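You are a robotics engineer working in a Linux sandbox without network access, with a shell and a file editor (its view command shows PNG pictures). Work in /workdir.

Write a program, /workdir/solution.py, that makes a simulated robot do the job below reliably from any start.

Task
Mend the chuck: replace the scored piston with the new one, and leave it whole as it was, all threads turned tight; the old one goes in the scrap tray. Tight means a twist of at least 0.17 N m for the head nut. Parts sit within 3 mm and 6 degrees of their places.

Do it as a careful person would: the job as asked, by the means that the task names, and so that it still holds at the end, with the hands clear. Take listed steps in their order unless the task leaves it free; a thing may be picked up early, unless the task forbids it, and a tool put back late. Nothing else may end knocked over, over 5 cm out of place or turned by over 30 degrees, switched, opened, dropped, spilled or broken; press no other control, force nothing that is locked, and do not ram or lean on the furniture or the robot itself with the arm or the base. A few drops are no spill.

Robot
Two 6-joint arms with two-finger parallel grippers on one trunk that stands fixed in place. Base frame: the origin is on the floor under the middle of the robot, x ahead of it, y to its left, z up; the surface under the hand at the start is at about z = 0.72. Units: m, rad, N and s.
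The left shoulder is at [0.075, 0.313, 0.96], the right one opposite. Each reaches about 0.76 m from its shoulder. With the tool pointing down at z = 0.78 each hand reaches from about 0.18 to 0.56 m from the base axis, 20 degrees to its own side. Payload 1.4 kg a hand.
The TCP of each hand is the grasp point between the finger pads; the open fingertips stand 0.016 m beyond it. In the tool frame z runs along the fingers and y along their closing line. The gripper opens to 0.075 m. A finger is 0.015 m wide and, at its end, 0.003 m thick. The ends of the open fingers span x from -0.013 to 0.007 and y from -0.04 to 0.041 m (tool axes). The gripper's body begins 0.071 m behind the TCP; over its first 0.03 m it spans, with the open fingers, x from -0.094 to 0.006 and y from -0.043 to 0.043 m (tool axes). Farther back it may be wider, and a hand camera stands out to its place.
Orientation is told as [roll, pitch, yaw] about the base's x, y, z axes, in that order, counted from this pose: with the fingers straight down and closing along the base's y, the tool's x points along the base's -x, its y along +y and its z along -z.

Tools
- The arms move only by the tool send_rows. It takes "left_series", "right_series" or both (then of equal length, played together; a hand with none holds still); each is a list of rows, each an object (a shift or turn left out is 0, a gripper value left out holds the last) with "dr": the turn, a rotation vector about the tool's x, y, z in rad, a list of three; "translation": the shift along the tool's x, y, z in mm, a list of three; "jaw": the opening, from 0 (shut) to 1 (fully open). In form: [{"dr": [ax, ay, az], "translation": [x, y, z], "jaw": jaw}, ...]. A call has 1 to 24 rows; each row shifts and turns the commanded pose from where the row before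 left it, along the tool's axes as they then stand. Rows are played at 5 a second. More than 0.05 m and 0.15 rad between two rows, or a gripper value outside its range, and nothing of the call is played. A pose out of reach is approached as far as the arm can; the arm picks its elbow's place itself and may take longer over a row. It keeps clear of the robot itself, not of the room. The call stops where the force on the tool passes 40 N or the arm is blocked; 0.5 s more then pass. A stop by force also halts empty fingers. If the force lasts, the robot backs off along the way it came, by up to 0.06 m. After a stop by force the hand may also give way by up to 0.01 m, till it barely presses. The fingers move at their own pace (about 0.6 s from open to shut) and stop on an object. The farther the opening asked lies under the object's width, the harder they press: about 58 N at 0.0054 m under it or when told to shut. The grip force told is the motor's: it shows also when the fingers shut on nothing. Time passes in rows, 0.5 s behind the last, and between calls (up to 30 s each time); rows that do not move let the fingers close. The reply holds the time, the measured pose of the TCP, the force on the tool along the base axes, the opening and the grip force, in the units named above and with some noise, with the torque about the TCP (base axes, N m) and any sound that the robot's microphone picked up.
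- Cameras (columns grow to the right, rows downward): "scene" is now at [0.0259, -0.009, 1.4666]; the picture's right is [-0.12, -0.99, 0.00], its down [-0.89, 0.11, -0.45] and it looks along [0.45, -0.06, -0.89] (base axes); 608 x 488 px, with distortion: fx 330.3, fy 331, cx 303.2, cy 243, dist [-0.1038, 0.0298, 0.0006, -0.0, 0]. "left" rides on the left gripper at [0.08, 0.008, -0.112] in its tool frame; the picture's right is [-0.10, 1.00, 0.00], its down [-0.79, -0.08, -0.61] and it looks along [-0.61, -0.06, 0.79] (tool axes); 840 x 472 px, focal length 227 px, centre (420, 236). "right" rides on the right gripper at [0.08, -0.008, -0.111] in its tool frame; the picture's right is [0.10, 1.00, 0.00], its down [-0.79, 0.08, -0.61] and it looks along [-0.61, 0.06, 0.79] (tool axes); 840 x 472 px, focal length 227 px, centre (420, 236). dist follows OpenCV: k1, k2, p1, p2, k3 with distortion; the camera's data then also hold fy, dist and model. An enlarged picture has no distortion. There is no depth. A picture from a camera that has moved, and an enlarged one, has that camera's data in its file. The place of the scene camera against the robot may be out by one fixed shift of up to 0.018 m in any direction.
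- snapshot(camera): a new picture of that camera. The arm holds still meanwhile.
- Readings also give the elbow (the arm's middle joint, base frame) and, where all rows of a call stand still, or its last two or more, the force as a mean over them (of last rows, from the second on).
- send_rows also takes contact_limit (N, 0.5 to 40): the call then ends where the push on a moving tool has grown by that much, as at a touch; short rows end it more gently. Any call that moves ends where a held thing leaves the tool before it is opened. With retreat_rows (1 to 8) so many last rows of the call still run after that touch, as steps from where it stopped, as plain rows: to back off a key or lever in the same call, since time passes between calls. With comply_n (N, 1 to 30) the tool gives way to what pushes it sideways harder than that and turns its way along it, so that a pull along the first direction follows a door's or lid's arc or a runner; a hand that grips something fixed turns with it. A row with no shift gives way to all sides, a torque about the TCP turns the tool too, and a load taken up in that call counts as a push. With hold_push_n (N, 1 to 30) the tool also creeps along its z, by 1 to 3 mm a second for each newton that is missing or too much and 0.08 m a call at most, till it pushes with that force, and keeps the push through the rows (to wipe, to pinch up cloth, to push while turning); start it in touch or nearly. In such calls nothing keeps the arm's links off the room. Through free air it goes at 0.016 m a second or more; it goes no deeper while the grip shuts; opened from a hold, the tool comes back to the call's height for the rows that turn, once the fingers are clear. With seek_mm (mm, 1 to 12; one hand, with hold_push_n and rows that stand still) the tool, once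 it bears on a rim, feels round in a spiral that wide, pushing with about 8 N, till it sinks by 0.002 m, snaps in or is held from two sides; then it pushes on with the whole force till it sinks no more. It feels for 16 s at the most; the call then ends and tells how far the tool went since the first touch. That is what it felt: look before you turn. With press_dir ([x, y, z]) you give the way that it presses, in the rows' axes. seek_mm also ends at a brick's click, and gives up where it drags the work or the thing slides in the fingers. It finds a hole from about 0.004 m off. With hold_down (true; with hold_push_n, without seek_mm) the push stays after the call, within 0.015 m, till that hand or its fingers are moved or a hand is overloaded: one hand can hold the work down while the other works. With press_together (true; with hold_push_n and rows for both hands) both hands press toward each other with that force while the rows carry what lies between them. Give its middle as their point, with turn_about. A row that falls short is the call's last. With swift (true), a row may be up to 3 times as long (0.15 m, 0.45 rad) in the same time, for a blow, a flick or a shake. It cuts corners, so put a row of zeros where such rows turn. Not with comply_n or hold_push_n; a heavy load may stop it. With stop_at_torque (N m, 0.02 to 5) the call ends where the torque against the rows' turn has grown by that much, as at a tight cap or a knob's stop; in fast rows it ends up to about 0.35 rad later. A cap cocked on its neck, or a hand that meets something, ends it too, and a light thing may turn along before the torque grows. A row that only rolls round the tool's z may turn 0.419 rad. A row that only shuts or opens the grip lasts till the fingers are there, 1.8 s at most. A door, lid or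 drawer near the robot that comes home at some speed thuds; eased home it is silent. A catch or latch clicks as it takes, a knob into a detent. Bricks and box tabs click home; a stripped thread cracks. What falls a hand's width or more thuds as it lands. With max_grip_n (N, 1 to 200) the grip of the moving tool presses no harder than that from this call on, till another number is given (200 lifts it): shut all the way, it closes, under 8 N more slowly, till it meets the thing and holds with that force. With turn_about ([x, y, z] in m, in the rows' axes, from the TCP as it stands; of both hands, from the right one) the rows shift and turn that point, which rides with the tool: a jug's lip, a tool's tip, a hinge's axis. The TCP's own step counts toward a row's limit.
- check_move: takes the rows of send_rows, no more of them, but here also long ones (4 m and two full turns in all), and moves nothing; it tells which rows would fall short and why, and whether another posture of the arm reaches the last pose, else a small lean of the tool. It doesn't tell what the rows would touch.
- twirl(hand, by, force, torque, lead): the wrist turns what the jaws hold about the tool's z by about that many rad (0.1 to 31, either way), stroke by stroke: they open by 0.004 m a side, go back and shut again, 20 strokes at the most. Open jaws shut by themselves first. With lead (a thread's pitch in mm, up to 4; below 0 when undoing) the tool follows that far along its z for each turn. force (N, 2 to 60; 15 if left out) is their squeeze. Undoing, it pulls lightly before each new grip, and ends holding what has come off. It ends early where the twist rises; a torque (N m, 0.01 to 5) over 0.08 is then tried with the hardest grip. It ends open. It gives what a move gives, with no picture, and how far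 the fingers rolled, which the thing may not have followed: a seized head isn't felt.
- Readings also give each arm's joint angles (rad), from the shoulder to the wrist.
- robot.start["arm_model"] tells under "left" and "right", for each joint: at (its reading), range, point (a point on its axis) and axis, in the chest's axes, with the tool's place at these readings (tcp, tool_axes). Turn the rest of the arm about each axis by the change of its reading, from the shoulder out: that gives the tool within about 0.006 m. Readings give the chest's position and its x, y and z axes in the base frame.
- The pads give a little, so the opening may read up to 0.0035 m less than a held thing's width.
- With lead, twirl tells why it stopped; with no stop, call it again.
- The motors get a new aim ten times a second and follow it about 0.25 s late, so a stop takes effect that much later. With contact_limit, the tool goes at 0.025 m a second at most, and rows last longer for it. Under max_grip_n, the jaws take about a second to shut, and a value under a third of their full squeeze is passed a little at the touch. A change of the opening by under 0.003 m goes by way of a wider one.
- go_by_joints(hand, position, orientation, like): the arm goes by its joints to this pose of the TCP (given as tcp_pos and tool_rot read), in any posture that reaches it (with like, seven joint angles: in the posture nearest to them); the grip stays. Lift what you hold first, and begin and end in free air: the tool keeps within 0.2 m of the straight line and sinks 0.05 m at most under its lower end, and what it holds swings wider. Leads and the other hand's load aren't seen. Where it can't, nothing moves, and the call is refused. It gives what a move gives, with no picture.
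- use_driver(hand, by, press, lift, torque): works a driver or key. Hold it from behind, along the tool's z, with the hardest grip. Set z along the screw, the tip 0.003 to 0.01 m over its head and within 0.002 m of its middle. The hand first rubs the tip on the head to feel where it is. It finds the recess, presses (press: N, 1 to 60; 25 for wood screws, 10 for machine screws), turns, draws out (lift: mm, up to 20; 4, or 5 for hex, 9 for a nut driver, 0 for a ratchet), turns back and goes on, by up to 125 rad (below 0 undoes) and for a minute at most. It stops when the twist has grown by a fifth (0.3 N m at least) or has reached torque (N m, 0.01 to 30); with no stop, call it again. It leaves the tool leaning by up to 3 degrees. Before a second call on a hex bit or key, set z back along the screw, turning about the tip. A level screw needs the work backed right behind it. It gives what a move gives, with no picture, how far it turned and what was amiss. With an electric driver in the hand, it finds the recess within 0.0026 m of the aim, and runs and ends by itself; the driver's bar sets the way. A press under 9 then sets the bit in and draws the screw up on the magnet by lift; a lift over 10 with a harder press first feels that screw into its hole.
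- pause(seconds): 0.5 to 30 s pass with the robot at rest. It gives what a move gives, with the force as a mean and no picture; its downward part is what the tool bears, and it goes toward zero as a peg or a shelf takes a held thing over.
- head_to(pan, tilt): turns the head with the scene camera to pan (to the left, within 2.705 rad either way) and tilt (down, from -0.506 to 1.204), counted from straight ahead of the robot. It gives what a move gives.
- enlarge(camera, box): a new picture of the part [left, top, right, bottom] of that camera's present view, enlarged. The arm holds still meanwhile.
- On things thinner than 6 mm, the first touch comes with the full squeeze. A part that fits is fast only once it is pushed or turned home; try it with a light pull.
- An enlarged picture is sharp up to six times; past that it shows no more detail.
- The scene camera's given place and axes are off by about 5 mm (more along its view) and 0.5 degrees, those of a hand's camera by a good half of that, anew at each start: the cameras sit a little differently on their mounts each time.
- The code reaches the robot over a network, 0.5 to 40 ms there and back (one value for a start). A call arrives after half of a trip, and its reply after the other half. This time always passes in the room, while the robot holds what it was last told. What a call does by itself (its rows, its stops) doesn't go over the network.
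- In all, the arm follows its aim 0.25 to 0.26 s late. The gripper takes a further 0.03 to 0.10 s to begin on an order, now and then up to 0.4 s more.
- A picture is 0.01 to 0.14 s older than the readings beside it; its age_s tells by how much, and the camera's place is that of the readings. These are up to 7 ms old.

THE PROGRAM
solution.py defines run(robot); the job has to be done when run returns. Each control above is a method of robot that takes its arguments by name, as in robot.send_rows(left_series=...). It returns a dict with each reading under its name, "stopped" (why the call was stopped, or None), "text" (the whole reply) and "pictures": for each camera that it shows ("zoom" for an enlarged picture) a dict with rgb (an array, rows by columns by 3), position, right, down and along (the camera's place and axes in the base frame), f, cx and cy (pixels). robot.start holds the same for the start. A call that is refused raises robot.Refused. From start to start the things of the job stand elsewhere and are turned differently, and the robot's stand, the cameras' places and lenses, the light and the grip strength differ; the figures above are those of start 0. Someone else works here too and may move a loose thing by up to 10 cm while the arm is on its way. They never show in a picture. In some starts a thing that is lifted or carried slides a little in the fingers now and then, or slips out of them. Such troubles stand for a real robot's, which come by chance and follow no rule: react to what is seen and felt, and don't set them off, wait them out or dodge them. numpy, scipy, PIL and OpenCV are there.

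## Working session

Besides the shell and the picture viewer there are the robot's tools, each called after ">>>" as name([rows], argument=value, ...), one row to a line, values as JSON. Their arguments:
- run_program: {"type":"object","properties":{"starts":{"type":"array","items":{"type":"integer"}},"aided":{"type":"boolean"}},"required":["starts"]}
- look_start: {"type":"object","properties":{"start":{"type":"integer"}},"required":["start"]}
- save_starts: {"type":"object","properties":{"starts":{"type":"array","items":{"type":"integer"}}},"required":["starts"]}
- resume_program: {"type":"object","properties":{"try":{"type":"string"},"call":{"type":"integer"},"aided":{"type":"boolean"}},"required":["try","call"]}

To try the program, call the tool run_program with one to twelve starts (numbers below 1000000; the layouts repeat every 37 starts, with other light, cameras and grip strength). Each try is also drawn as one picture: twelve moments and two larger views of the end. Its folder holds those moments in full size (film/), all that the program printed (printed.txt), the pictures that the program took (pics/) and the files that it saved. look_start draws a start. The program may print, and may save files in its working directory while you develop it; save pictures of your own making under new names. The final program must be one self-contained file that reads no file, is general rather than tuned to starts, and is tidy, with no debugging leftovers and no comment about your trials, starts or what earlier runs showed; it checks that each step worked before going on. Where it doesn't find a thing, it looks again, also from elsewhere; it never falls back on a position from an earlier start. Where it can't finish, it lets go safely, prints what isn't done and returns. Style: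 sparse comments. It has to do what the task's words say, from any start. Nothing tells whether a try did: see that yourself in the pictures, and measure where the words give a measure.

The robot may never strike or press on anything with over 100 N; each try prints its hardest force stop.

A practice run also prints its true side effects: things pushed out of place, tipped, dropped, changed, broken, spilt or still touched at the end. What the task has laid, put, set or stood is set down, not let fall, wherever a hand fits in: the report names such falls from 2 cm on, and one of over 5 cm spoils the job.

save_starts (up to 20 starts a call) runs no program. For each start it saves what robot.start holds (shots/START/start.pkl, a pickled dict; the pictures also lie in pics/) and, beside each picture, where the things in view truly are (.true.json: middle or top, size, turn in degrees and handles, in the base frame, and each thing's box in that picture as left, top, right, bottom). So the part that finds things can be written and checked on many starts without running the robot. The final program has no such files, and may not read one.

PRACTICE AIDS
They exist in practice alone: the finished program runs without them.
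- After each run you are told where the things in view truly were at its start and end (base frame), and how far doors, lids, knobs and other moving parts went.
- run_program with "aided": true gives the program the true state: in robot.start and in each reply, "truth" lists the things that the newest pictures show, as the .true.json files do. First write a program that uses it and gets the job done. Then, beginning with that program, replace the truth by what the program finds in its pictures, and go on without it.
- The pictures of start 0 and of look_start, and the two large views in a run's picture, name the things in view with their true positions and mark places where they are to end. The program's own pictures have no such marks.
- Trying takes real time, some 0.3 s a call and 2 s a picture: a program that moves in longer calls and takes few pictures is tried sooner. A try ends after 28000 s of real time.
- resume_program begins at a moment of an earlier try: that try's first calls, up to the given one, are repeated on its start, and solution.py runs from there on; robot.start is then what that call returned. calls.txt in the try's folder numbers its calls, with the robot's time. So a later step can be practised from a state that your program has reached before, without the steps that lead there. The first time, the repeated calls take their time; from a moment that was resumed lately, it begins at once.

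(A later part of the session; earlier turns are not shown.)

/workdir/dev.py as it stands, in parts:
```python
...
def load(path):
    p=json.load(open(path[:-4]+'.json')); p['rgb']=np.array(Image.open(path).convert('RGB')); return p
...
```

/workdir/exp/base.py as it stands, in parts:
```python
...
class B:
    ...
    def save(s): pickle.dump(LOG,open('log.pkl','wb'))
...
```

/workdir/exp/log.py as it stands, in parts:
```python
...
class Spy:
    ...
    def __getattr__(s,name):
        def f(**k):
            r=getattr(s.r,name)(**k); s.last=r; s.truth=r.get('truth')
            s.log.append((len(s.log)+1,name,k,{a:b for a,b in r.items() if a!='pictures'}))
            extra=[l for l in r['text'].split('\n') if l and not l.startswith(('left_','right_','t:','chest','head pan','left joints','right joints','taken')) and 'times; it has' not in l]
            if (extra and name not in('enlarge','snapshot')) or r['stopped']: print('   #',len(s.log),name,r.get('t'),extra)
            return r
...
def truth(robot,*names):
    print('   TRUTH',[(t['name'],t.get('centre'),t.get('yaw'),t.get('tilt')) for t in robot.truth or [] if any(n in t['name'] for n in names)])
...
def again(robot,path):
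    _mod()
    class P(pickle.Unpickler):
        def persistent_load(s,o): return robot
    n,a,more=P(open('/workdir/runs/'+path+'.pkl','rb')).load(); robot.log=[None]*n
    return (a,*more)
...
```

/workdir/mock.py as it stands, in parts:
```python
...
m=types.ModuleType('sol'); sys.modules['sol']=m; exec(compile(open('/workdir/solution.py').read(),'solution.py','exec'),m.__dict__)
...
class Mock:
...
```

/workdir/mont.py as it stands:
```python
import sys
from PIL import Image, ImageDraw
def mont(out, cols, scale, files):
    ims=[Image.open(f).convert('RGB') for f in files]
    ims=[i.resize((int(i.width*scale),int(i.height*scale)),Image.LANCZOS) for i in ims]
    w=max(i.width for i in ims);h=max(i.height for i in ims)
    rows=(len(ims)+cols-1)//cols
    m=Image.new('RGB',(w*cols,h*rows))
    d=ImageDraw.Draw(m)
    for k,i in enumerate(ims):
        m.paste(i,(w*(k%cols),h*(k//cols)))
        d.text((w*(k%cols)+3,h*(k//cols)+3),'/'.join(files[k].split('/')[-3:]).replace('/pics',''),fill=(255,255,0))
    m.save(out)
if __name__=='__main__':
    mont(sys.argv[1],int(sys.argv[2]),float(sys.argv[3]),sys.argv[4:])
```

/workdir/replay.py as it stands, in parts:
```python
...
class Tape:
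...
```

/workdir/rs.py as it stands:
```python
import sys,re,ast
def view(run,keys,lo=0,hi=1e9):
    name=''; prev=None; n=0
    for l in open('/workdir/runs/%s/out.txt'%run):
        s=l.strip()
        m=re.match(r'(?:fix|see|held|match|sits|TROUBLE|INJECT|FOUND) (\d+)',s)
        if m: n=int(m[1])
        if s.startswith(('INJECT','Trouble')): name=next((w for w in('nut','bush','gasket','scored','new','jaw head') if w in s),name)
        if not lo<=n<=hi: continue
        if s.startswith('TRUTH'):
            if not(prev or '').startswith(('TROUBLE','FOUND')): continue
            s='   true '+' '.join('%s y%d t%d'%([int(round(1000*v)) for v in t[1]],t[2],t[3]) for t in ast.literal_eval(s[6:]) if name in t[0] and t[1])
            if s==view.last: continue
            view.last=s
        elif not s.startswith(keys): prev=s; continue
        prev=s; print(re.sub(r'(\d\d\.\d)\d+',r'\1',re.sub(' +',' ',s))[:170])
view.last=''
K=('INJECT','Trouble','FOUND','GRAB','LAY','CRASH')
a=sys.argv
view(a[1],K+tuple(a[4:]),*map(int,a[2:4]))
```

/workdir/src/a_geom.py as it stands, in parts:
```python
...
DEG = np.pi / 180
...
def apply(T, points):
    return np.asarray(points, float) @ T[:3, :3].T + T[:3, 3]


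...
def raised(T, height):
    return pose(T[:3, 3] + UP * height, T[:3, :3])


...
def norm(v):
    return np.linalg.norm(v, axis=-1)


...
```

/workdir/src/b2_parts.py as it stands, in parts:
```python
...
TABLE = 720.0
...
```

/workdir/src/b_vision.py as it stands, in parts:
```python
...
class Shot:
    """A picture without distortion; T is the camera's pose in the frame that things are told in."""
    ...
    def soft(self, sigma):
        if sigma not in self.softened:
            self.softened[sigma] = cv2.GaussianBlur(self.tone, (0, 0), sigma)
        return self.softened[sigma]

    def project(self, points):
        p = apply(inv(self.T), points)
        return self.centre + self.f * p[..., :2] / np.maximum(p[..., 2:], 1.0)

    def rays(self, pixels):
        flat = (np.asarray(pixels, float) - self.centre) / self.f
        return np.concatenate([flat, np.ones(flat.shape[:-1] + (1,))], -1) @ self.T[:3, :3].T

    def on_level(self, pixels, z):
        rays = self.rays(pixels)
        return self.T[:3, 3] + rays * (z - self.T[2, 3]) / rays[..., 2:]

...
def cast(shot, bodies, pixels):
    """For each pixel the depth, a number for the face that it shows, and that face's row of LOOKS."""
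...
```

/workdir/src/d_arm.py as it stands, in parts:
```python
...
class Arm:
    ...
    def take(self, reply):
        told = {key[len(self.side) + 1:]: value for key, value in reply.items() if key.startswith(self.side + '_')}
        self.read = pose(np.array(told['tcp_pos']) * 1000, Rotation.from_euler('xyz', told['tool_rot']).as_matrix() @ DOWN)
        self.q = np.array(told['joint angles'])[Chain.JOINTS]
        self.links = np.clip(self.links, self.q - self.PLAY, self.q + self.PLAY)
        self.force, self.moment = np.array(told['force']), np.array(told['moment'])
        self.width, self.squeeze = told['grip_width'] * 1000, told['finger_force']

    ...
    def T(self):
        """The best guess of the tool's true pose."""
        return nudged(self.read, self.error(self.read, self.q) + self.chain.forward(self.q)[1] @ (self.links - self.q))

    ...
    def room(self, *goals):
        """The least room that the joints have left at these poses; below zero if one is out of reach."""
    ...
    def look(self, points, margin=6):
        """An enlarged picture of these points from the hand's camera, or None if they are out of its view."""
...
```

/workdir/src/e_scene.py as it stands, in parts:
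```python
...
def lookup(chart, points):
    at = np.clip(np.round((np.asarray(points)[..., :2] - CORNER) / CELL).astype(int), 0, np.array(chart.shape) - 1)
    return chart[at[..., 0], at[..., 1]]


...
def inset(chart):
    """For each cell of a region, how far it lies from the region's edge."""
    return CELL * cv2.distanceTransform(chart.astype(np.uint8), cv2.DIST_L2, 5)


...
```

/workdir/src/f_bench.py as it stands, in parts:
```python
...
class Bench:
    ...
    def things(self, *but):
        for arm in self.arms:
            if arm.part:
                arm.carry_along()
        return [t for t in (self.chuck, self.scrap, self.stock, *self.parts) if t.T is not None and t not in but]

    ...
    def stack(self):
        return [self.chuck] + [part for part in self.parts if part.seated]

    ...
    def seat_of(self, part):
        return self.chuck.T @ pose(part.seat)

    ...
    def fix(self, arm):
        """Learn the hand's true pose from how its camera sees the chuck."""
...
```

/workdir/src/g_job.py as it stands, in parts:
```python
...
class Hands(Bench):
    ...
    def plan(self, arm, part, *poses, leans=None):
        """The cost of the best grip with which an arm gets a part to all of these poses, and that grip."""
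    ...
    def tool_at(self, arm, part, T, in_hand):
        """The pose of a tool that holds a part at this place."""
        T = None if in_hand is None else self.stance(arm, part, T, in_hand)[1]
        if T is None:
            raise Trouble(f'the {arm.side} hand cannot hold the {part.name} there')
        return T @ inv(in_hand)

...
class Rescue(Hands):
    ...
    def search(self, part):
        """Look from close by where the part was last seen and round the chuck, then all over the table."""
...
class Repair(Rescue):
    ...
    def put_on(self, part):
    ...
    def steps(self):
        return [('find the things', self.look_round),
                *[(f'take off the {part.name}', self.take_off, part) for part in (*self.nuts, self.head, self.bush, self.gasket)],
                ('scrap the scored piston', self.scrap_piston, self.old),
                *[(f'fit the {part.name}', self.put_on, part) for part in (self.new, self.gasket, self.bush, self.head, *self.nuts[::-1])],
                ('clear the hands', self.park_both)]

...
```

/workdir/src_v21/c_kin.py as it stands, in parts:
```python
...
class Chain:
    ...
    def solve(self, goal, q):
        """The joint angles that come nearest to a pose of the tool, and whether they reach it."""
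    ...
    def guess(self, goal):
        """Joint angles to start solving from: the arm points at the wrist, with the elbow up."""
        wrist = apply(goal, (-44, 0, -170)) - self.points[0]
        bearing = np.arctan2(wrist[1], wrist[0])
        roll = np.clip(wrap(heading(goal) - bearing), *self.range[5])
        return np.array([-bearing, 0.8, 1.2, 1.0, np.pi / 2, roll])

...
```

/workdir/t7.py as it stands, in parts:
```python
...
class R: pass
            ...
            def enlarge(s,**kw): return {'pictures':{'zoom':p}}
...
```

```bash
cd /workdir && grep -n -B14 -m1 "does not reach" runs/023_start18/out.txt | cut -c1-200; tail -12 runs/023_start18/out.txt | cut -c1-120; cat cmdlog.py; python3 - <<'E'
import pickle,numpy as np
np.set_printoptions(precision=1,suppress=True,linewidth=200)
for run,side,a,b in(('18','left',450,464),('32','left',255,268),('11','right',322,330)):
    L=pickle.load(open('/workdir/runs/023_start%s/log.pkl'%run,'rb')); print(run)
    for n,name,k,r in L[a-1:b]:
        if name=='send_rows': print(n,[(x,len(y)) for x,y in k.items() if 'series' in x],np.array(r[side+'_tcp_pos'])*1000,np.degrees(r[side+'_joint angles']),r[side+'_force'],[l[:300] for l in r['text'].split('\n') if 'stopped' in l or 'reach' in l])
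E
```

```text
375-  travel right [385. 101. 799.] level 780.0 clash 0 11
376-  fix 444 0.71 377 [ 1.38 -0.77 -0.9   0.05 -0.08  0.1 ]
377-  see 445 scored piston 20 0 ('0.71 203', array([385.77, 102.49, 720.74]), array([ 0.48, -1.14,  0.74,  0.05, -0.08,  0.  ]))
378-  held 451 scored piston 0.70 165 [ 0.2 -0.   0.1  0.  -0.  -0. ] 0.70 163 [ 0.2 -0.1 -0.3  0.  -0.8 -0. ]
379-  travel right [ 570. -228.  810.] level 780.0 clash 0 35
380-  see 454 scrap tray 24 0 ('0.44 343', array([ 572.12, -227.54,  722.58]), array([-0.16,  0.45,  2.58,  0.11,  0.48, -0.52]))
381-  travel right [ 570. -228.  788.] level 780.0 clash 0 6
382-  held 456 scored piston 0.60 166 [-0.  -0.   0.1  0.  -0.  -0. ] 0.60 166 [-0.  -0.1 -0.3  0.2 -0.6 -0. ]
383-  fix 457 0.00 0 [ 0.  0.  0.  0.  0. -0.]
384-459 put 0.5 T [ 571.5 -227.9  768.3] aim-read [-1.5  0.6 -7.9 -0.3  0.6  0.1] F [2.6 0.8 3.4] M [0.   0.21 0.02] w 8.6 57
385-  see 463 scored piston 15 0 ('0.60 200', array([ 573.73, -227.75,  728.61]), array([-0.32, -0.2 ,  4.61, -0.09, -0.09,  0.  ]))
386-Done: scrap the scored piston
387-STEP 7 fit the new piston call 463 cpu 636
388-BRING new piston 0.1525623419152586 5.0 left
389:Trouble: the left hand does not reach its goal.
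Trouble: the left hand does not reach its goal.
TROUBLE 464
   TRUTH [('new piston', [0.443, -0.093, 0.742], 167.0, 0), ('head gasket', [0.383, 0.233, 0.723], -90.0, 0), ('jaw head
BRING new piston 0.1525623419152586 5.0 left
Trouble: the left hand does not reach its goal.
TROUBLE 464
   TRUTH [('new piston', [0.443, -0.093, 0.742], 167.0, 0), ('head gasket', [0.383, 0.233, 0.723], -90.0, 0), ('jaw head
BRING new piston 0.1525623419152586 5.0 left
Trouble: the left hand does not reach its goal.
TROUBLE 464
   TRUTH [('new piston', [0.443, -0.093, 0.742], 167.0, 0), ('head gasket', [0.383, 0.233, 0.723], -90.0, 0), ('jaw head
Not done: fit the new piston; fit the gasket; fit the guide bush; fit the jaw head; fit the head nut; fit the head nut; 
import pickle,numpy as np,sys
np.set_printoptions(precision=1,suppress=True,linewidth=200)
exec(open('src/a_geom.py').read())
def rd(r,s): return pose(np.array(r[s+'_tcp_pos'])*1000,Rotation.from_euler('xyz',r[s+'_tool_rot']).as_matrix()@DOWN)
def walk(run):
    st=pickle.load(open(f'runs/{run}/start.pkl','rb')); C={s:rd(st,s) for s in('left','right')}
    for n,name,k,r in pickle.load(open(f'runs/{run}/log.pkl','rb')):
        for s in C:
            if s+'_series' in k:
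                for row in k[s+'_series']: C[s]=C[s]@pose(row['translation'],rot(row.get('dr',(0,0,0))))
                if r['stopped']: C[s]=rd(r,s)
                yield n,s,k,r,C[s],rd(r,s)
if __name__=='__main__':
    run,a,b=sys.argv[1],int(sys.argv[2]),int(sys.argv[3])
    for n,s,k,r,C,R in walk(run):
        if a<=n<=b: print(n,len(k[s+'_series']),'r',R[:3,3],'yaw %.0f'%(heading(R)/DEG),'cmd-read',gap(C,R)/[1,1,1,DEG,DEG,DEG],'F',np.array(r[s+'_force']),'w %.1f %.0f'%(r[s+'_grip_width']*1000,r[s+'_finger_force']),'q',np.degrees(r[s+'_joint angles'])[[0,1,3,4,5,6]].round(),r['stopped'] or '')
18
450 [('right_series', 4)] [ 264.4  325.5 1082.2] [ -9.4 -24.8   0.  101.3  75.9  85.5  -6.3] [0.4, -0.3, -0.9] []
452 [('right_series', 24)] [ 264.4  325.3 1082.1] [ -9.3 -24.8   0.  101.3  75.9  85.5  -6.3] [0.7, -0.1, 0.4] []
453 [('right_series', 14)] [ 264.3  325.4 1082.1] [ -9.4 -24.8   0.  101.3  75.9  85.5  -6.3] [0.2, 0.0, 0.2] []
455 [('right_series', 9)] [ 264.3  325.5 1082.1] [ -9.4 -24.8   0.  101.3  75.9  85.5  -6.3] [0.4, -0.1, 0.8] []
458 [('right_series', 2)] [ 264.3  325.4 1082.1] [ -9.4 -24.8   0.  101.3  75.9  85.5  -6.3] [1.3, -0.2, -0.1] []
459 [('right_series', 5)] [ 264.3  325.5 1082.1] [ -9.4 -24.8   0.  101.3  75.9  85.5  -6.3] [2.1, -1.1, 0.4] []
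460 [('right_series', 1)] [ 264.3  325.5 1082.1] [ -9.4 -24.8   0.  101.3  75.9  85.5  -6.3] [0.6, -0.7, 0.3] []
461 [('right_series', 1)] [ 264.3  325.5 1082.1] [ -9.4 -24.8   0.  101.3  75.9  85.5  -6.3] [0.7, -0.3, 0.4] []
462 [('right_series', 5)] [ 264.2  325.5 1082.1] [ -9.4 -24.8   0.  101.3  75.9  85.5  -6.3] [0.6, -0.2, 0.9] []
464 [('right_series', 22)] [ 264.2  325.5 1082.1] [ -9.4 -24.8   0.  101.3  76.   85.5  -6.3] [0.1, -1.0, -0.3] []
32
255 [('left_series', 4)] [428.1 406.6 864.6] [-42.1  38.6   0.  134.3 -59.6  15.4  41.2] [-2.3, -3.6, -1.9] []
256 [('left_series', 24)] [413.7 415.3 932.8] [-44.4  16.9   0.  131.3 -10.9  25.1  49.7] [-0.4, -0.2, -0.7] []
257 [('left_series', 13)] [409.7 407.1 870.5] [-44.4  35.9   0.  136.6 -54.6  12.9  40.1] [-2.3, -2.9, 1.2] ['stopped in row 10 (left hand): the force on the tool passed its limit at 44 N (the readings are from after the stop); the commanded pose is now the measured one']
258 [('left_series', 4)] [409.9 407.  870.9] [-44.4  35.9   0.  136.5 -54.7  13.   40.7] [-5.7, -4.2, 2.3] []
259 [('left_series', 24)] [412.3 412.8 913.3] [-44.2  20.1   0.  132.9 -15.3  25.   49.6] [-1.1, 0.0, -1.5] []
260 [('left_series', 12)] [410.4 406.9 869.8] [-44.3  35.6   0.  136.5 -53.7  13.5  40. ] [-3.3, -3.3, 1.2] ['stopped in row 9 (left hand): the force on the tool passed its limit at 42 N (the readings are from after the stop); the commanded pose is now the measured one']
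261 [('left_series', 4)] [411.8 407.5 870.9] [-44.2  35.4   0.  136.5 -53.7  14.   41. ] [-2.4, -3.5, 0.1] []
262 [('left_series', 24)] [414.8 431.7 923.2] [-46.2  20.5   0.  128.6 -10.1  23.9  45.8] [1.4, 4.1, 0.6] []
263 [('left_series', 12)] [406.  432.1 913.5] [-48.   29.5   0.  131.2 -39.    8.5  41.4] [-2.4, -0.3, 4.2] ['stopped in row 8 (left hand): the force on the tool passed its limit at 52 N (the readings are from after the stop); the commanded pose is now the measured one']
264 [('left_series', 4)] [406.5 432.3 912.7] [-48.   29.5   0.  131.2 -38.5   8.9  42. ] [-4.5, -2.4, 5.3] []
265 [('left_series', 24)] [428.8 427.  908.1] [-44.5  28.8   0.  130.6 -37.   17.4  47.1] [-11.8, -5.0, 17.2] []
266 [('left_series', 8)] [428.6 428.4 908.9] [-44.8  29.4   0.  130.7 -40.7  15.9  44.7] [-1.6, 0.1, 0.8] ['stopped in row 3 (left hand): the force on the tool passed its limit at 40 N (the readings are from after the stop); the commanded pose is now the measured one']
267 [('left_series', 4)] [429.  428.8 908.2] [-44.8  29.4   0.  130.7 -40.6  16.2  44.8] [-1.7, -0.1, 3.1] []
268 [('left_series', 24)] [425.1 421.3 907.1] [-44.3  29.2   0.  130.3 -35.2  15.2  44.6] [-10.9, -6.4, 16.0] []
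11
322 [('right_series', 1)] [402.1 -62.4 828.1] [ 35.5  47.4   0.   72.4  59.6  88.5 -13.2] [1.4, 1.1, 1.0] []
323 [('right_series', 5)] [401.1 -62.3 844.7] [ 35.8  46.8   0.   69.7  63.5  88.7 -13.3] [11.7, 8.0, -4.5] []
325 [('right_series', 24)] [360.8 -57.3 943.5] [ 64.2  21.3   0.  120.2   3.7 158.7 -40. ] [-0.4, 0.4, -1.8] []
326 [('right_series', 14)] [358.5 -55.3 786.4] [ 64.7  50.4   0.  121.6 -25.9 159.1 -39.3] [-0.7, -2.4, -0.9] ["right hand out of reach, approached as far as the arm can: row 13 (row 13: the arm would meet the robot's body; short by 0.005 m and 0.0 rad)"]
327 [('right_series', 4)] [358.5 -55.2 786.4] [ 64.7  50.4   0.  121.5 -25.9 159.1 -39.3] [-0.3, -2.7, -1.0] []
328 [('right_series', 22)] [341.1 -53.7 819.7] [ 67.6  44.4   0.  121.8 -14.7 163.8 -30.3] [-1.1, -0.7, 0.8] ["right hand out of reach, approached as far as the arm can: row 19 (row 19: the arm would meet the robot's body; short by 0.011 m and 0.0 rad)"]
329 [('right_series', 4)] [341.5 -54.1 819.7] [ 67.5  44.4   0.  121.8 -14.7 163.8 -30.3] [-1.4, -1.3, -1.3] []
330 [('right_series', 23)] [328.  -55.1 840.9] [ 69.4  39.3   0.  121.8  -2.4 163.8 -23.6] [-1.6, -2.1, 2.7] ["right hand out of reach, approached as far as the arm can: row 18 (row 18: the arm would meet the robot's body; short by 0.006 m and 0.0 rad)"]
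```

```bash
cd /workdir && cat > t34.py <<'E'
from mock import *
import traceback
run='023_start18'; t=Tape(run); spy=m.Spy(t); j=m.again(spy,run+'/s6')[0]
spy.r=Mock(j,t.tape[461][3])
try: j.put_on(j.new)
except m.Trouble:
    tb=sys.exc_info()[2]; traceback.print_exc(limit=-4)
    while tb:
        f=tb.tb_frame
        if f.f_code.co_name=='travel': print(f.f_locals['level'],f.f_locals['ends'],f.f_locals['goal'])
        if f.f_code.co_name=='line': print(f.f_locals['B'],np.degrees(f.f_locals['path'][-1]))
        tb=tb.tb_next
E
python3 t34.py 2>&1 | tail -40
```

```text
780.0 [array([[  -0.91,   -0.01,    0.42,  265.24],
       [  -0.01,    1.  ,    0.  ,  320.85],
       [  -0.42,   -0.  ,   -0.91, 1076.5 ],
       [   0.  ,    0.  ,    0.  ,    1.  ]]), array([[ -0.67,   0.72,   0.18, 443.49],
       [  0.69,   0.7 ,  -0.19, -94.21],
       [ -0.26,   0.  ,  -0.97, 798.5 ],
       [  0.  ,   0.  ,   0.  ,   1.  ]])] [[ -0.67   0.72   0.18 443.49]
 [  0.69   0.7   -0.19 -94.21]
 [ -0.26   0.    -0.97 798.5 ]
 [  0.     0.     0.     1.  ]]
Traceback (most recent call last):
  File "/workdir/t34.py", line 5, in <module>
    try: j.put_on(j.new)
         ~~~~~~~~^^^^^^^
  File "solution.py", line 1876, in put_on
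    self.bring(part, self.seat_of(part), [self.arm])
    ~~~~~~~~~~^^^^^^^^^^^^^^^^^^^^^^^^^^^^^^^^^^^^^^
  File "solution.py", line 1491, in bring
    self.pick(arm, part, grip)
    ~~~~~~~~~^^^^^^^^^^^^^^^^^
  File "solution.py", line 1433, in pick
    self.travel(arm, raised(tool, hover), jaw=part.width + 20)
    ~~~~~~~~~~~^^^^^^^^^^^^^^^^^^^^^^^^^^^^^^^^^^^^^^^^^^^^^^^
  File "solution.py", line 1287, in travel
    up, down = arm.line([ends[0]], 20), arm.line([goal], 15, start=ends[1])
                                        ~~~~~~~~^^^^^^^^^^^^^^^^^^^^^^^^^^^
  File "solution.py", line 692, in line
    path = [self.chain.solve(self.read, self.q)[0] + self.links - self.q if start is None else self.posture(start)]
                                                                                               ~~~~~~~~~~~~^^^^^^^
  File "solution.py", line 702, in posture
    raise Trouble(f'the {self.side} hand does not reach its goal')
sol.Trouble: the left hand does not reach its goal

During handling of the above exception, another exception occurred:

Traceback (most recent call last):
  File "/workdir/t34.py", line 11, in <module>
    if f.f_code.co_name=='line': print(f.f_locals['B'],np.degrees(f.f_locals['path'][-1]))
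                                       ~~~~~~~~~~^^^^^
KeyError: "local variable ''B'' is not defined"
```

```bash
cd /workdir && cat > t34.py <<'E'
from mock import *
run='023_start18'; t=Tape(run); spy=m.Spy(t); j=m.again(spy,run+'/s6')[0]; a=j.arms[0]; p=j.new
c,g=j.plan(a,p,p.T,j.seat_of(p)); tool=j.tool_at(a,p,p.T,g); print(c,tool)
for h in (0,20,30,36,38,40,45,60):
    G=raised(tool,h); q=a.chain.guess(G); out=[]
    for k in range(3): q,ok=a.chain.solve(G,q); out.append((np.degrees(q).round(),ok))
    print(h,a.room(G)/DEG,out)
E
python3 t34.py 2>&1 | tail -40
```

```text
0.1525623419152586 [[ -0.67   0.72   0.18 443.49]
 [  0.69   0.7   -0.19 -94.21]
 [ -0.26   0.    -0.97 760.5 ]
 [  0.     0.     0.     1.  ]]
0 8.958540481363743 [(array([46., 78., 29., 59., 90., -0.]), True), (array([46., 78., 29., 59., 90., -0.]), True), (array([46., 78., 29., 59., 90., -0.]), True)]
20 8.3022798419315 [(array([46., 78., 24., 63., 90., -0.]), True), (array([46., 78., 24., 63., 90., -0.]), True), (array([46., 78., 24., 63., 90., -0.]), True)]
30 7.8649643900654285 [(array([46., 78., 20., 66., 90., -0.]), True), (array([46., 78., 20., 66., 90., -0.]), True), (array([46., 78., 20., 66., 90., -0.]), True)]
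36 7.548956089797077 [(array([46., 81., 14., 70., 90., -0.]), False), (array([46., 81., 14., 70., 90., -0.]), False), (array([46., 81., 14., 70., 90., -0.]), False)]
38 -57.29577951308232 [(array([46., 81., 14., 70., 90., -0.]), False), (array([46., 81., 14., 70., 90., -0.]), False), (array([46., 81., 14., 70., 90., -0.]), False)]
40 -57.29577951308232 [(array([46., 81., 14., 71., 90., -0.]), False), (array([46., 81., 14., 71., 90., -0.]), False), (array([46., 81., 14., 71., 90., -0.]), False)]
45 7.043248176645818 [(array([46., 79., 16., 70., 90., -0.]), False), (array([46., 81., 11., 72., 90., -0.]), False), (array([46., 79., 16., 70., 90., -0.]), False)]
60 -57.29577951308232 [(array([46., 79., 12., 74., 90., -0.]), False), (array([46., 73., 25., 66., 90., -0.]), False), (array([46., 80., 10., 75., 90., -0.]), False)]
```

```bash
cd /workdir && cat pic.py; python3 rs.py 023_start5 92 300 match loose fix | cut -c1-120 | head -90
```

```text
import sys,pickle,glob,subprocess
run='runs/'+sys.argv[1]
log=pickle.load(open(run+'/log.pkl','rb')); n=[l[0] for l in log if l and l[1]=='enlarge']
F=sorted(glob.glob(run+'/pics/*_zoom.png'),key=lambda f:int(f.split('/')[-1].split('_')[0]))
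if len(n)!=len(F): print('count',len(n),len(F))
m=dict(zip(n,F))
subprocess.run(['python3','mont.py','/tmp/m.png',sys.argv[2],sys.argv[3]]+[m[int(a)] for a in sys.argv[4:]])
INJECT 92 head nut [495.7 358.4 819.2] 21 28
Trouble: the head nut has slipped.
 true [579, 335, 731] y-133 t53 [535, 183, 826] y-90 t0
fix 100 0.68 871 [-1. -0.66 -0.04 -0.2 0.03 0.07]
match 102 head nut 20 38 0.53 42 [577.0 337.9 732.3] tilt 90 False cpu 24
loose 0.56 71 [585.2 336.0 719.7] tilt 91
fix 105 0.74 527 [-0.66 0.85 0.15 -0.15 0.29 0.15]
match 107 head nut 18 38 0.57 49 [572.6 339.0 731.7] tilt 90 False cpu 32
loose 0.58 52 [578.0 342.5 722.1] tilt 98
fix 112 0.74 601 [-0.08 -0.4 -0.12 -0.04 -0.11 -0.06]
match 114 head nut 32 38 0.55 42 [582.3 332.0 729.9] tilt 52 False cpu 44
loose 0.55 48 [583.0 331.9 726.7 ] tilt 51
fix 119 0.70 649 [-0.14 0.2 -0.37 0.05 -0.18 -0.2 ]
match 121 head nut 33 38 0.68 83 [534.0 185.4 828.5] tilt 0 True cpu 55
FOUND 121 head nut [572.6 339.0 731.7] 90.0
GRAB head nut cost 10.1 left 25.0 z axis [ 0. 0. -1.] y axis [-0.98 -0.2 -0. ] lay 12
fix 123 0.72 230 [-0.02 -0.22 0.42 -0.07 0.18 0.08]
match 124 head nut 1 1 0.27 111 [580.9 340.5 732.7] tilt 90 False cpu 56
loose 0.46 76 [582.0 340.9 727.8] tilt 49
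GRAB head nut cost 4.3 left 25.0 z axis [ 0. 0. -1.] y axis [-1. 0.03 0. ] lay 3
LAY head nut 3 cpu 57
fix 152 0.74 293 [ 0.41 -1. -1.13 0.23 -0.34 -0.12]
fix 162 0.67 923 [-0.32 -0.95 0.22 0.05 0.17 -0.06]
match 164 head nut 20 38 0.47 46 [541.1 285.3 732.3] tilt 90 True cpu 70
fix 166 0.74 448 [-0. -0.57 -0.3 -0.11 0.05 0.04]
match 168 head nut 20 38 0.54 49 [529.6 353.4 731.8] tilt 90 False cpu 78
loose 0.53 59 [531.3 355.6 724.3] tilt 105
fix 173 0.74 602 [-0.21 -0.17 -0.76 0.02 -0.09 -0.01]
match 175 head nut 29 38 0.72 81 [535.0 186.7 826.9] tilt 0 True cpu 87
fix 180 0.71 641 [ 0.14 0.16 -0.13 0.04 -0.16 -0.12]
match 182 head nut 33 38 0.69 83 [534.2 185.5 828.1] tilt 0 True cpu 98
FOUND 182 head nut [529.6 353.4 731.8] 89.9
 true [524, 354, 731] y158 t56 [535, 183, 826] y-90 t0
GRAB head nut cost 4.3 left 25.0 z axis [ 0.7 -0.2 -0.68] y axis [0.27 0.96 0. ] lay 1
fix 187 0.70 645 [-0.95 0.8 -0.12 -0.23 -0.24 -0. ]
match 188 head nut 1 1 0.28 75 [526.8 358.5 727.2] tilt 90 False cpu 99
loose 0.37 80 [545.1 350.8 717.1] tilt 77
Trouble: the head nut does not lie as it seemed to.
fix 194 0.68 930 [-0.63 -0.81 0.53 0.07 0.3 0.05]
match 196 head nut 20 38 0.42 97 [558.4 302.0 732.4] tilt 90 False cpu 108
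loose 0.46 87 [554.0 302.3 734.1] tilt 73
fix 198 0.69 443 [-0.16 -0.58 -0.48 -0.05 0.01 -0.02]
match 200 head nut 20 38 0.52 53 [525.6 354.6 731.9 ] tilt 90 False cpu 117
loose 0.54 51 [531.2 357.9 716.1] tilt 104
fix 205 0.73 601 [ 0. -0.37 -0.62 -0.07 -0.05 0.04]
match 207 head nut 28 38 0.47 41 [506.6 167.5 730.3] tilt 52 True cpu 128
fix 212 0.71 644 [-0.07 0.14 -0.12 0.04 -0.15 -0.1 ]
match 214 head nut 33 38 0.67 83 [534.0 185.4 828.7] tilt 0 True cpu 140
FOUND 214 head nut [525.6 354.6 731.9 ] 90.0
GRAB head nut cost 5.2 left 25.0 z axis [ 0.66 -0.31 -0.68] y axis [ 0.42 0.91 -0. ] lay 1
fix 219 0.70 593 [-0.37 -1.7 -0.22 -0.12 -0.06 -0.15]
match 220 head nut 1 1 0.27 75 [513.2 361.5 727.9] tilt 90 False cpu 142
loose 0.30 74 [534.5 352.8 717.1] tilt 89
Trouble: the head nut does not lie as it seemed to.
fix 224 0.68 927 [-0.42 -0.62 0.59 0.02 0.12 0.05]
match 226 head nut 21 38 0.50 22 [573.9 286.9 731. ] tilt 52 True cpu 152
fix 230 0.70 461 [ 0.16 -0.4 -0.03 -0.14 0.07 -0.03]
match 232 head nut 22 38 0.51 58 [563.5 298.0 731.0] tilt 52 True cpu 161
fix 237 0.72 600 [ 0.07 -0.15 -0.65 -0.14 -0.08 -0.03]
match 239 head nut 29 38 0.46 40 [506.7 167.6 730.2 ] tilt 52 True cpu 172
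fix 244 0.70 645 [-0.25 0.2 -0.36 0.04 -0.09 -0.13]
match 246 head nut 33 38 0.70 83 [534.0 185.4 828.4] tilt 0 True cpu 185
match 249 head nut 13 38 0.47 51 [521.8 351.2 730.7] tilt 52 False cpu 194
match 250 head nut 18 38 0.50 48 [555.0 157.4 732.3] tilt 90 True cpu 205
match 251 head nut 11 38 0.42 51 [530.7 536.5 730.8] tilt 52 False cpu 212
match 252 head nut 1 38 0.42 52 [463.0 516.3 732.2] tilt 90 False cpu 213
match 253 head nut 4 38 0.33 49 [704.6 526.6 731. ] tilt 52 False cpu 215
match 254 head nut 29 38 0.39 35 [561.3 -34.4 730.7] tilt 52 True cpu 233
match 255 head nut 26 38 0.62 53 [ 437.6 -116.2 730.6] tilt 52 True cpu 248
match 256 head nut 6 38 0.39 76 [ 411.1 -259.2 732.4] tilt 90 False cpu 252
match 259 head nut 12 38 0.48 51 [523.4 350.9 730.6] tilt 52 False cpu 261
match 260 head nut 18 38 0.48 53 [498.3 163.1 730.5] tilt 52 True cpu 272
match 261 head nut 7 38 0.29 98 [464.8 517.8 732.2] tilt 90 False cpu 277
match 262 head nut 1 38 0.33 118 [326.2 388.9 732.7] tilt 90 False cpu 278
match 263 head nut 4 38 0.20 93 [706.1 504.7 730.6] tilt 52 False cpu 281
match 264 head nut 29 38 0.39 48 [652.7 81.6 734.2] tilt 52 True cpu 298
match 265 head nut 26 38 0.56 40 [ 442.9 -118.3 730.6 ] tilt 52 True cpu 316
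match 266 head nut 7 38 0.38 53 [ 418.9 -268.4 732.8] tilt 90 True cpu 321
match 269 head nut 11 38 0.52 51 [518.8 351.4 730.8] tilt 52 False cpu 328
match 270 head nut 3 38 0.32 103 [485.8 481.7 732.9] tilt 90 False cpu 330
match 271 head nut 19 38 0.43 47 [508.3 162.8 730.5] tilt 52 True cpu 339
match 272 head nut 4 38 0.34 53 [616.1 520.8 732.4 ] tilt 90 False cpu 342
match 273 head nut 1 38 0.35 54 [322.0 401.1 732.4] tilt 90 False cpu 343
match 274 head nut 26 38 0.42 52 [554.0 -32.6 736.4] tilt 90 True cpu 356
match 275 head nut 25 38 0.64 55 [ 435.4 -115.8 730.6] tilt 52 True cpu 367
match 276 head nut 4 38 0.35 75 [ 409.9 -260.4 732.5] tilt 90 False cpu 369
FOUND 276 head nut [518.8 351.4 730.8] 51.9
GRAB head nut cost 3.0 left 25.0 z axis [-0.04 -0.2 -0.98] y axis [-0.98 0.18 0. ] lay 0
fix 279 0.71 275 [ 0.79 -0.63 0.23 0.05 -0.25 -0.16]
match 280 head nut 1 1 0.29 119 [524.7 355.7 727.3 ] tilt 54 False cpu 370
```

```bash
cd /workdir && python3 pic.py 023_start5 3 0.6 102 107 124 188 220 280
```

```text
(no output)
```

View /tmp/m.png

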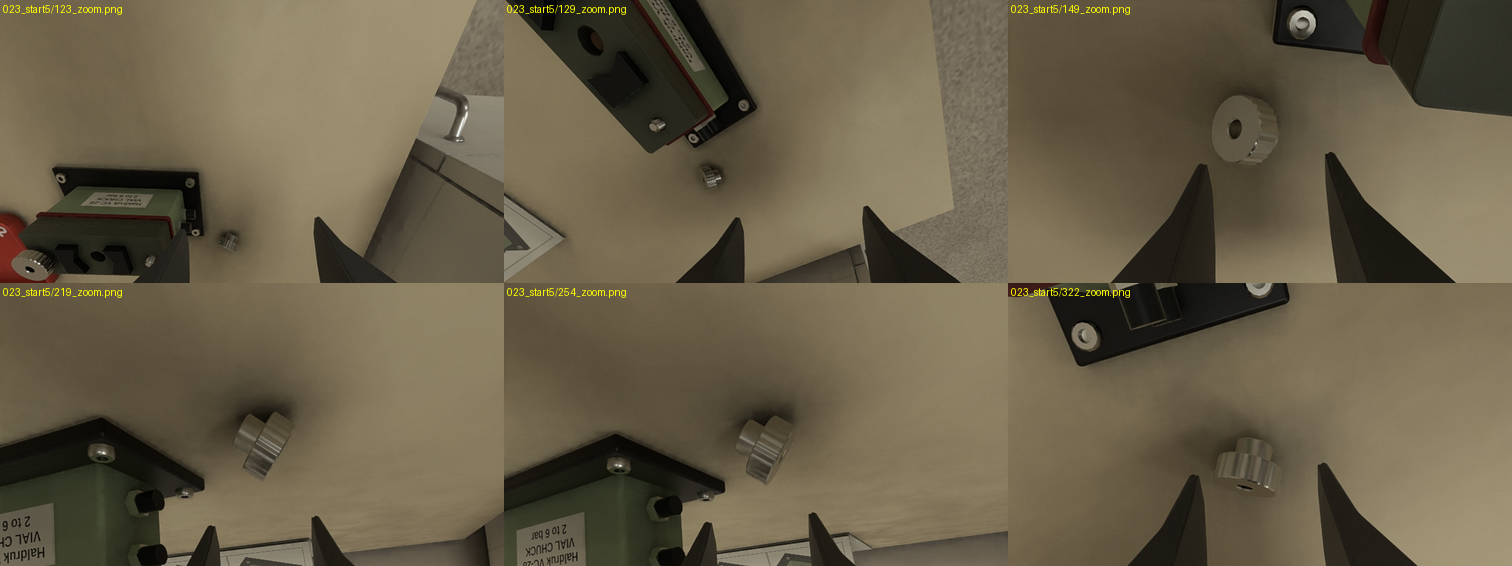

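```bash
cd /workdir && cat > mkset.py <<'E'
"""Rebuilds the hand shots of rescue episodes, with truth."""
from mock import *
import re
def episodes(run):
    t=Tape(run); lines=open('runs/%s/out.txt'%run).read().split('\n'); steps=[(int(l.split()[1]),int(re.search(r'call (\d+)',l)[1])) for l in lines if l.startswith('STEP')]
    fixes={int(l.split()[1]) for l in lines if l.startswith('  fix')}; matches={int(l.split()[1]):' '.join(l.split()[2:4]) for l in lines if l.startswith('  match')}
    out=[]
    for (k,a),(_,b) in zip(steps,steps[1:]+[(0,len(t.tape))]):
        if k==0 or not any(a<n<=b for n in matches): continue
        spy=m.Spy(t); j=m.again(spy,run+'/s%d'%(k-1))[0]; part=j.steps()[k][2]; first=min(n for n in matches if n>a); tr=None
        for n in range(a+1,b+1):
            l=t.tape[n-1]
            if n==first-4: part.T=None; part.seated=False
            if l[1]=='send_rows':
                for arm in j.arms:
                    if arm.side+'_series' in l[2]: arm.take(l[3])
            if l[1]=='enlarge' and l[2]['camera']==j.arm.side:
                arm=j.arm; t.n=n-1; pic=t.enlarge()['pictures']['zoom']; arm.still_picture=lambda box:pic
                if n in fixes and (k==1 or n>first-30):
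                    if k==1 and not arm.sighted:
                        s1='runs/%s/s1.pkl'%run
                        if os.path.exists(s1): arm.mount=m.again(spy,run+'/s1')[0].arm.mount; arm.sighted=True
                    with contextlib.redirect_stdout(io.StringIO()): j.fix(arm)
                if n in matches:
                    shot=arm.look(apply(arm.T,[(-20,-20,30),(20,20,30)])); name={'guide bush':'guide bush','gasket':'head gasket'}.get(part.name,part.name)
                    c=[x for x in l[3].get('truth') or [] if x['name']==name and all(norm(np.array(x['centre'])*1000-apply(o.T,o.middle))>20 for o in j.nuts if o is not part and o.T is not None and part in j.nuts)]
                    ch=[x for x in t.start['truth'] if x['name']=='head gasket'][0]; shift=np.r_[j.chuck.T[:2,3]-np.array(ch['centre'][:2])*1000,0]
                    if c: tr=(np.array(c[0]['centre'])*1000+shift,c[0]['yaw'],c[0]['tilt'])
                    out.append(dict(run=run,n=n,pic=t.pics[n],T=shot.T,hidden=np.packbits(shot.hidden),part=j.parts.index(part),poses=[x.T for x in (j.chuck,j.scrap,j.stock,*j.parts)],truth=tr,step=k))
    return out
D=[]
for r in sys.argv[1:]: D+=episodes(r); print(r,len(D))
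pickle.dump(D,open('/tmp/set_%s.pkl'%sys.argv[1],'wb'))
E
(python3 mkset.py 023_start{88,4,0,9,18} > /tmp/a.txt 2>&1 &); python3 mkset.py 023_start{5,22,31,32,36,11} 2>&1 | tail; sleep 10; cat /tmp/a.txt; python3 - <<'E'
import pickle
L=pickle.load(open('/workdir/runs/023_start5/log.pkl','rb')); print([x for x in L[187][3]['truth'] if 'nut' in x['name']])
E
```

```text
023_start5 38
023_start22 64
023_start31 67
023_start32 72
023_start36 89
023_start11 93
023_start88 21
023_start4 40
023_start0 49
023_start9 58
023_start18 82
[{'name': 'head nut', 'centre': [0.524, 0.354, 0.731], 'size': [0.025, 0.025, 0.018], 'yaw': 158.0, 'tilt': 56, 'foot_top_z': [0.713, 0.748]}, {'name': 'head nut', 'centre': [0.535, 0.183, 0.826], 'size': [0.025, 0.025, 0.018], 'yaw': -90.0, 'tilt': 0, 'foot_top_z': [0.817, 0.835]}]
```

```bash
cd /workdir && cat > ds.py <<'E'
from mock import *
D=sum([pickle.load(open(f,'rb')) for f in sorted(glob.glob('/tmp/set_*.pkl'))],[])
J={}
def load(d):
    if d['run'] not in J: t=Tape(d['run']); J[d['run']]=m.again(m.Spy(t),d['run']+'/s0')[0],m.Repair(m.Spy(t))
    old,j=J[d['run']]
    for n in('survey','bare','blocked'): setattr(j,n,getattr(old,n))
    p=json.load(open(d['pic'][:-4]+'.json')); p['rgb']=np.array(Image.open(d['pic']).convert('RGB'))
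    s=m.Shot(p,d['T']); s.hidden=np.unpackbits(d['hidden'])[:s.hidden.size].reshape(s.hidden.shape)
    for x,T in zip((j.chuck,j.scrap,j.stock,*j.parts),d['poses']): x.T=T
    return j,s,j.parts[d['part']]
def get(run,n): return next(d for d in D if d['run'].endswith('start%s'%run) and d['n']==n)
def sheet(ims,cols,path='/tmp/m.png'):
    h,w=max(i.shape[0] for i in ims),max(i.shape[1] for i in ims); S=np.zeros((h*((len(ims)-1)//cols+1),w*cols,3),np.uint8)
    for k,i in enumerate(ims): S[k//cols*h:k//cols*h+i.shape[0],k%cols*w:k%cols*w+i.shape[1]]=i
    Image.fromarray(S).save(path)
E
cat > t35.py <<'E'
from ds import *
ims=[]
W=[d for d in D if d['part'] in(0,1,3,5,6)][::9]
for d in W[:12]:
    j,s,p=load(d)
    e=norm((s.soft(0.7)-s.soft(2.5))*(1,.4,.4)); e=cv2.GaussianBlur(e,(0,0),3); 
    px=np.stack(np.meshgrid(*[np.arange(0,n,3) for n in s.size]),-1)
    known=(cast(s,[(t.bulk,t.T) for t in j.things(p)],px.reshape(-1,2))[1]>=0).reshape(px.shape[:2])|(lookup(inset(j.bare),s.on_level(px,TABLE))<8)|(s.rays(px)[...,2]>-.1)
    known=cv2.dilate(cv2.resize(known.astype(np.uint8),tuple(s.size),interpolation=0)|s.hidden,np.ones((17,17),np.uint8))>0
    floor=np.median(e[~known]); im=s.rgb.copy(); im[known]//=2; im[...,0]=np.maximum(im[...,0],np.clip((e/floor-2)*100,0,255)*~known)
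    at=s.project(d['truth'][0]).astype(int); cv2.circle(im,tuple(at.tolist()),30,(0,255,0))
    print(d['run'],d['n'],p.name,round(floor,4),(e[max(0,at[1]-12):at[1]+12,max(0,at[0]-12):at[0]+12].mean()/floor).round(1))
    ims.append(cv2.resize(im,None,fx=.6,fy=.6,interpolation=cv2.INTER_AREA))
sheet(ims,3)
E
python3 t35.py
```

```text
023_start5 102 head nut 0.003 21.6
023_start5 188 head nut 0.0035 20.3
023_start5 246 head nut 0.0034 23.8
023_start5 445 head nut 0.0032 30.6
023_start5 662 head nut 0.003 nan
023_start22 326 guide bush 0.0035 11.2
023_start31 359 guide bush 0.0037 17.0
023_start36 253 head nut 0.0039 14.5
023_start88 550 head nut 0.0029 nan
023_start88 693 head nut 0.0028 nan
023_start88 784 head nut 0.004 24.9
023_start0 264 scored piston 0.0024 4.8/workdir/t35.py:12: RuntimeWarning: Mean of empty slice.
  print(d['run'],d['n'],p.name,round(floor,4),(e[max(0,at[1]-12):at[1]+12,max(0,at[0]-12):at[0]+12].mean()/floor).round(1))
numpy/_core/_methods.py:144: RuntimeWarning: invalid value encountered in scalar divide
  ret = ret.dtype.type(ret / rcount)
```

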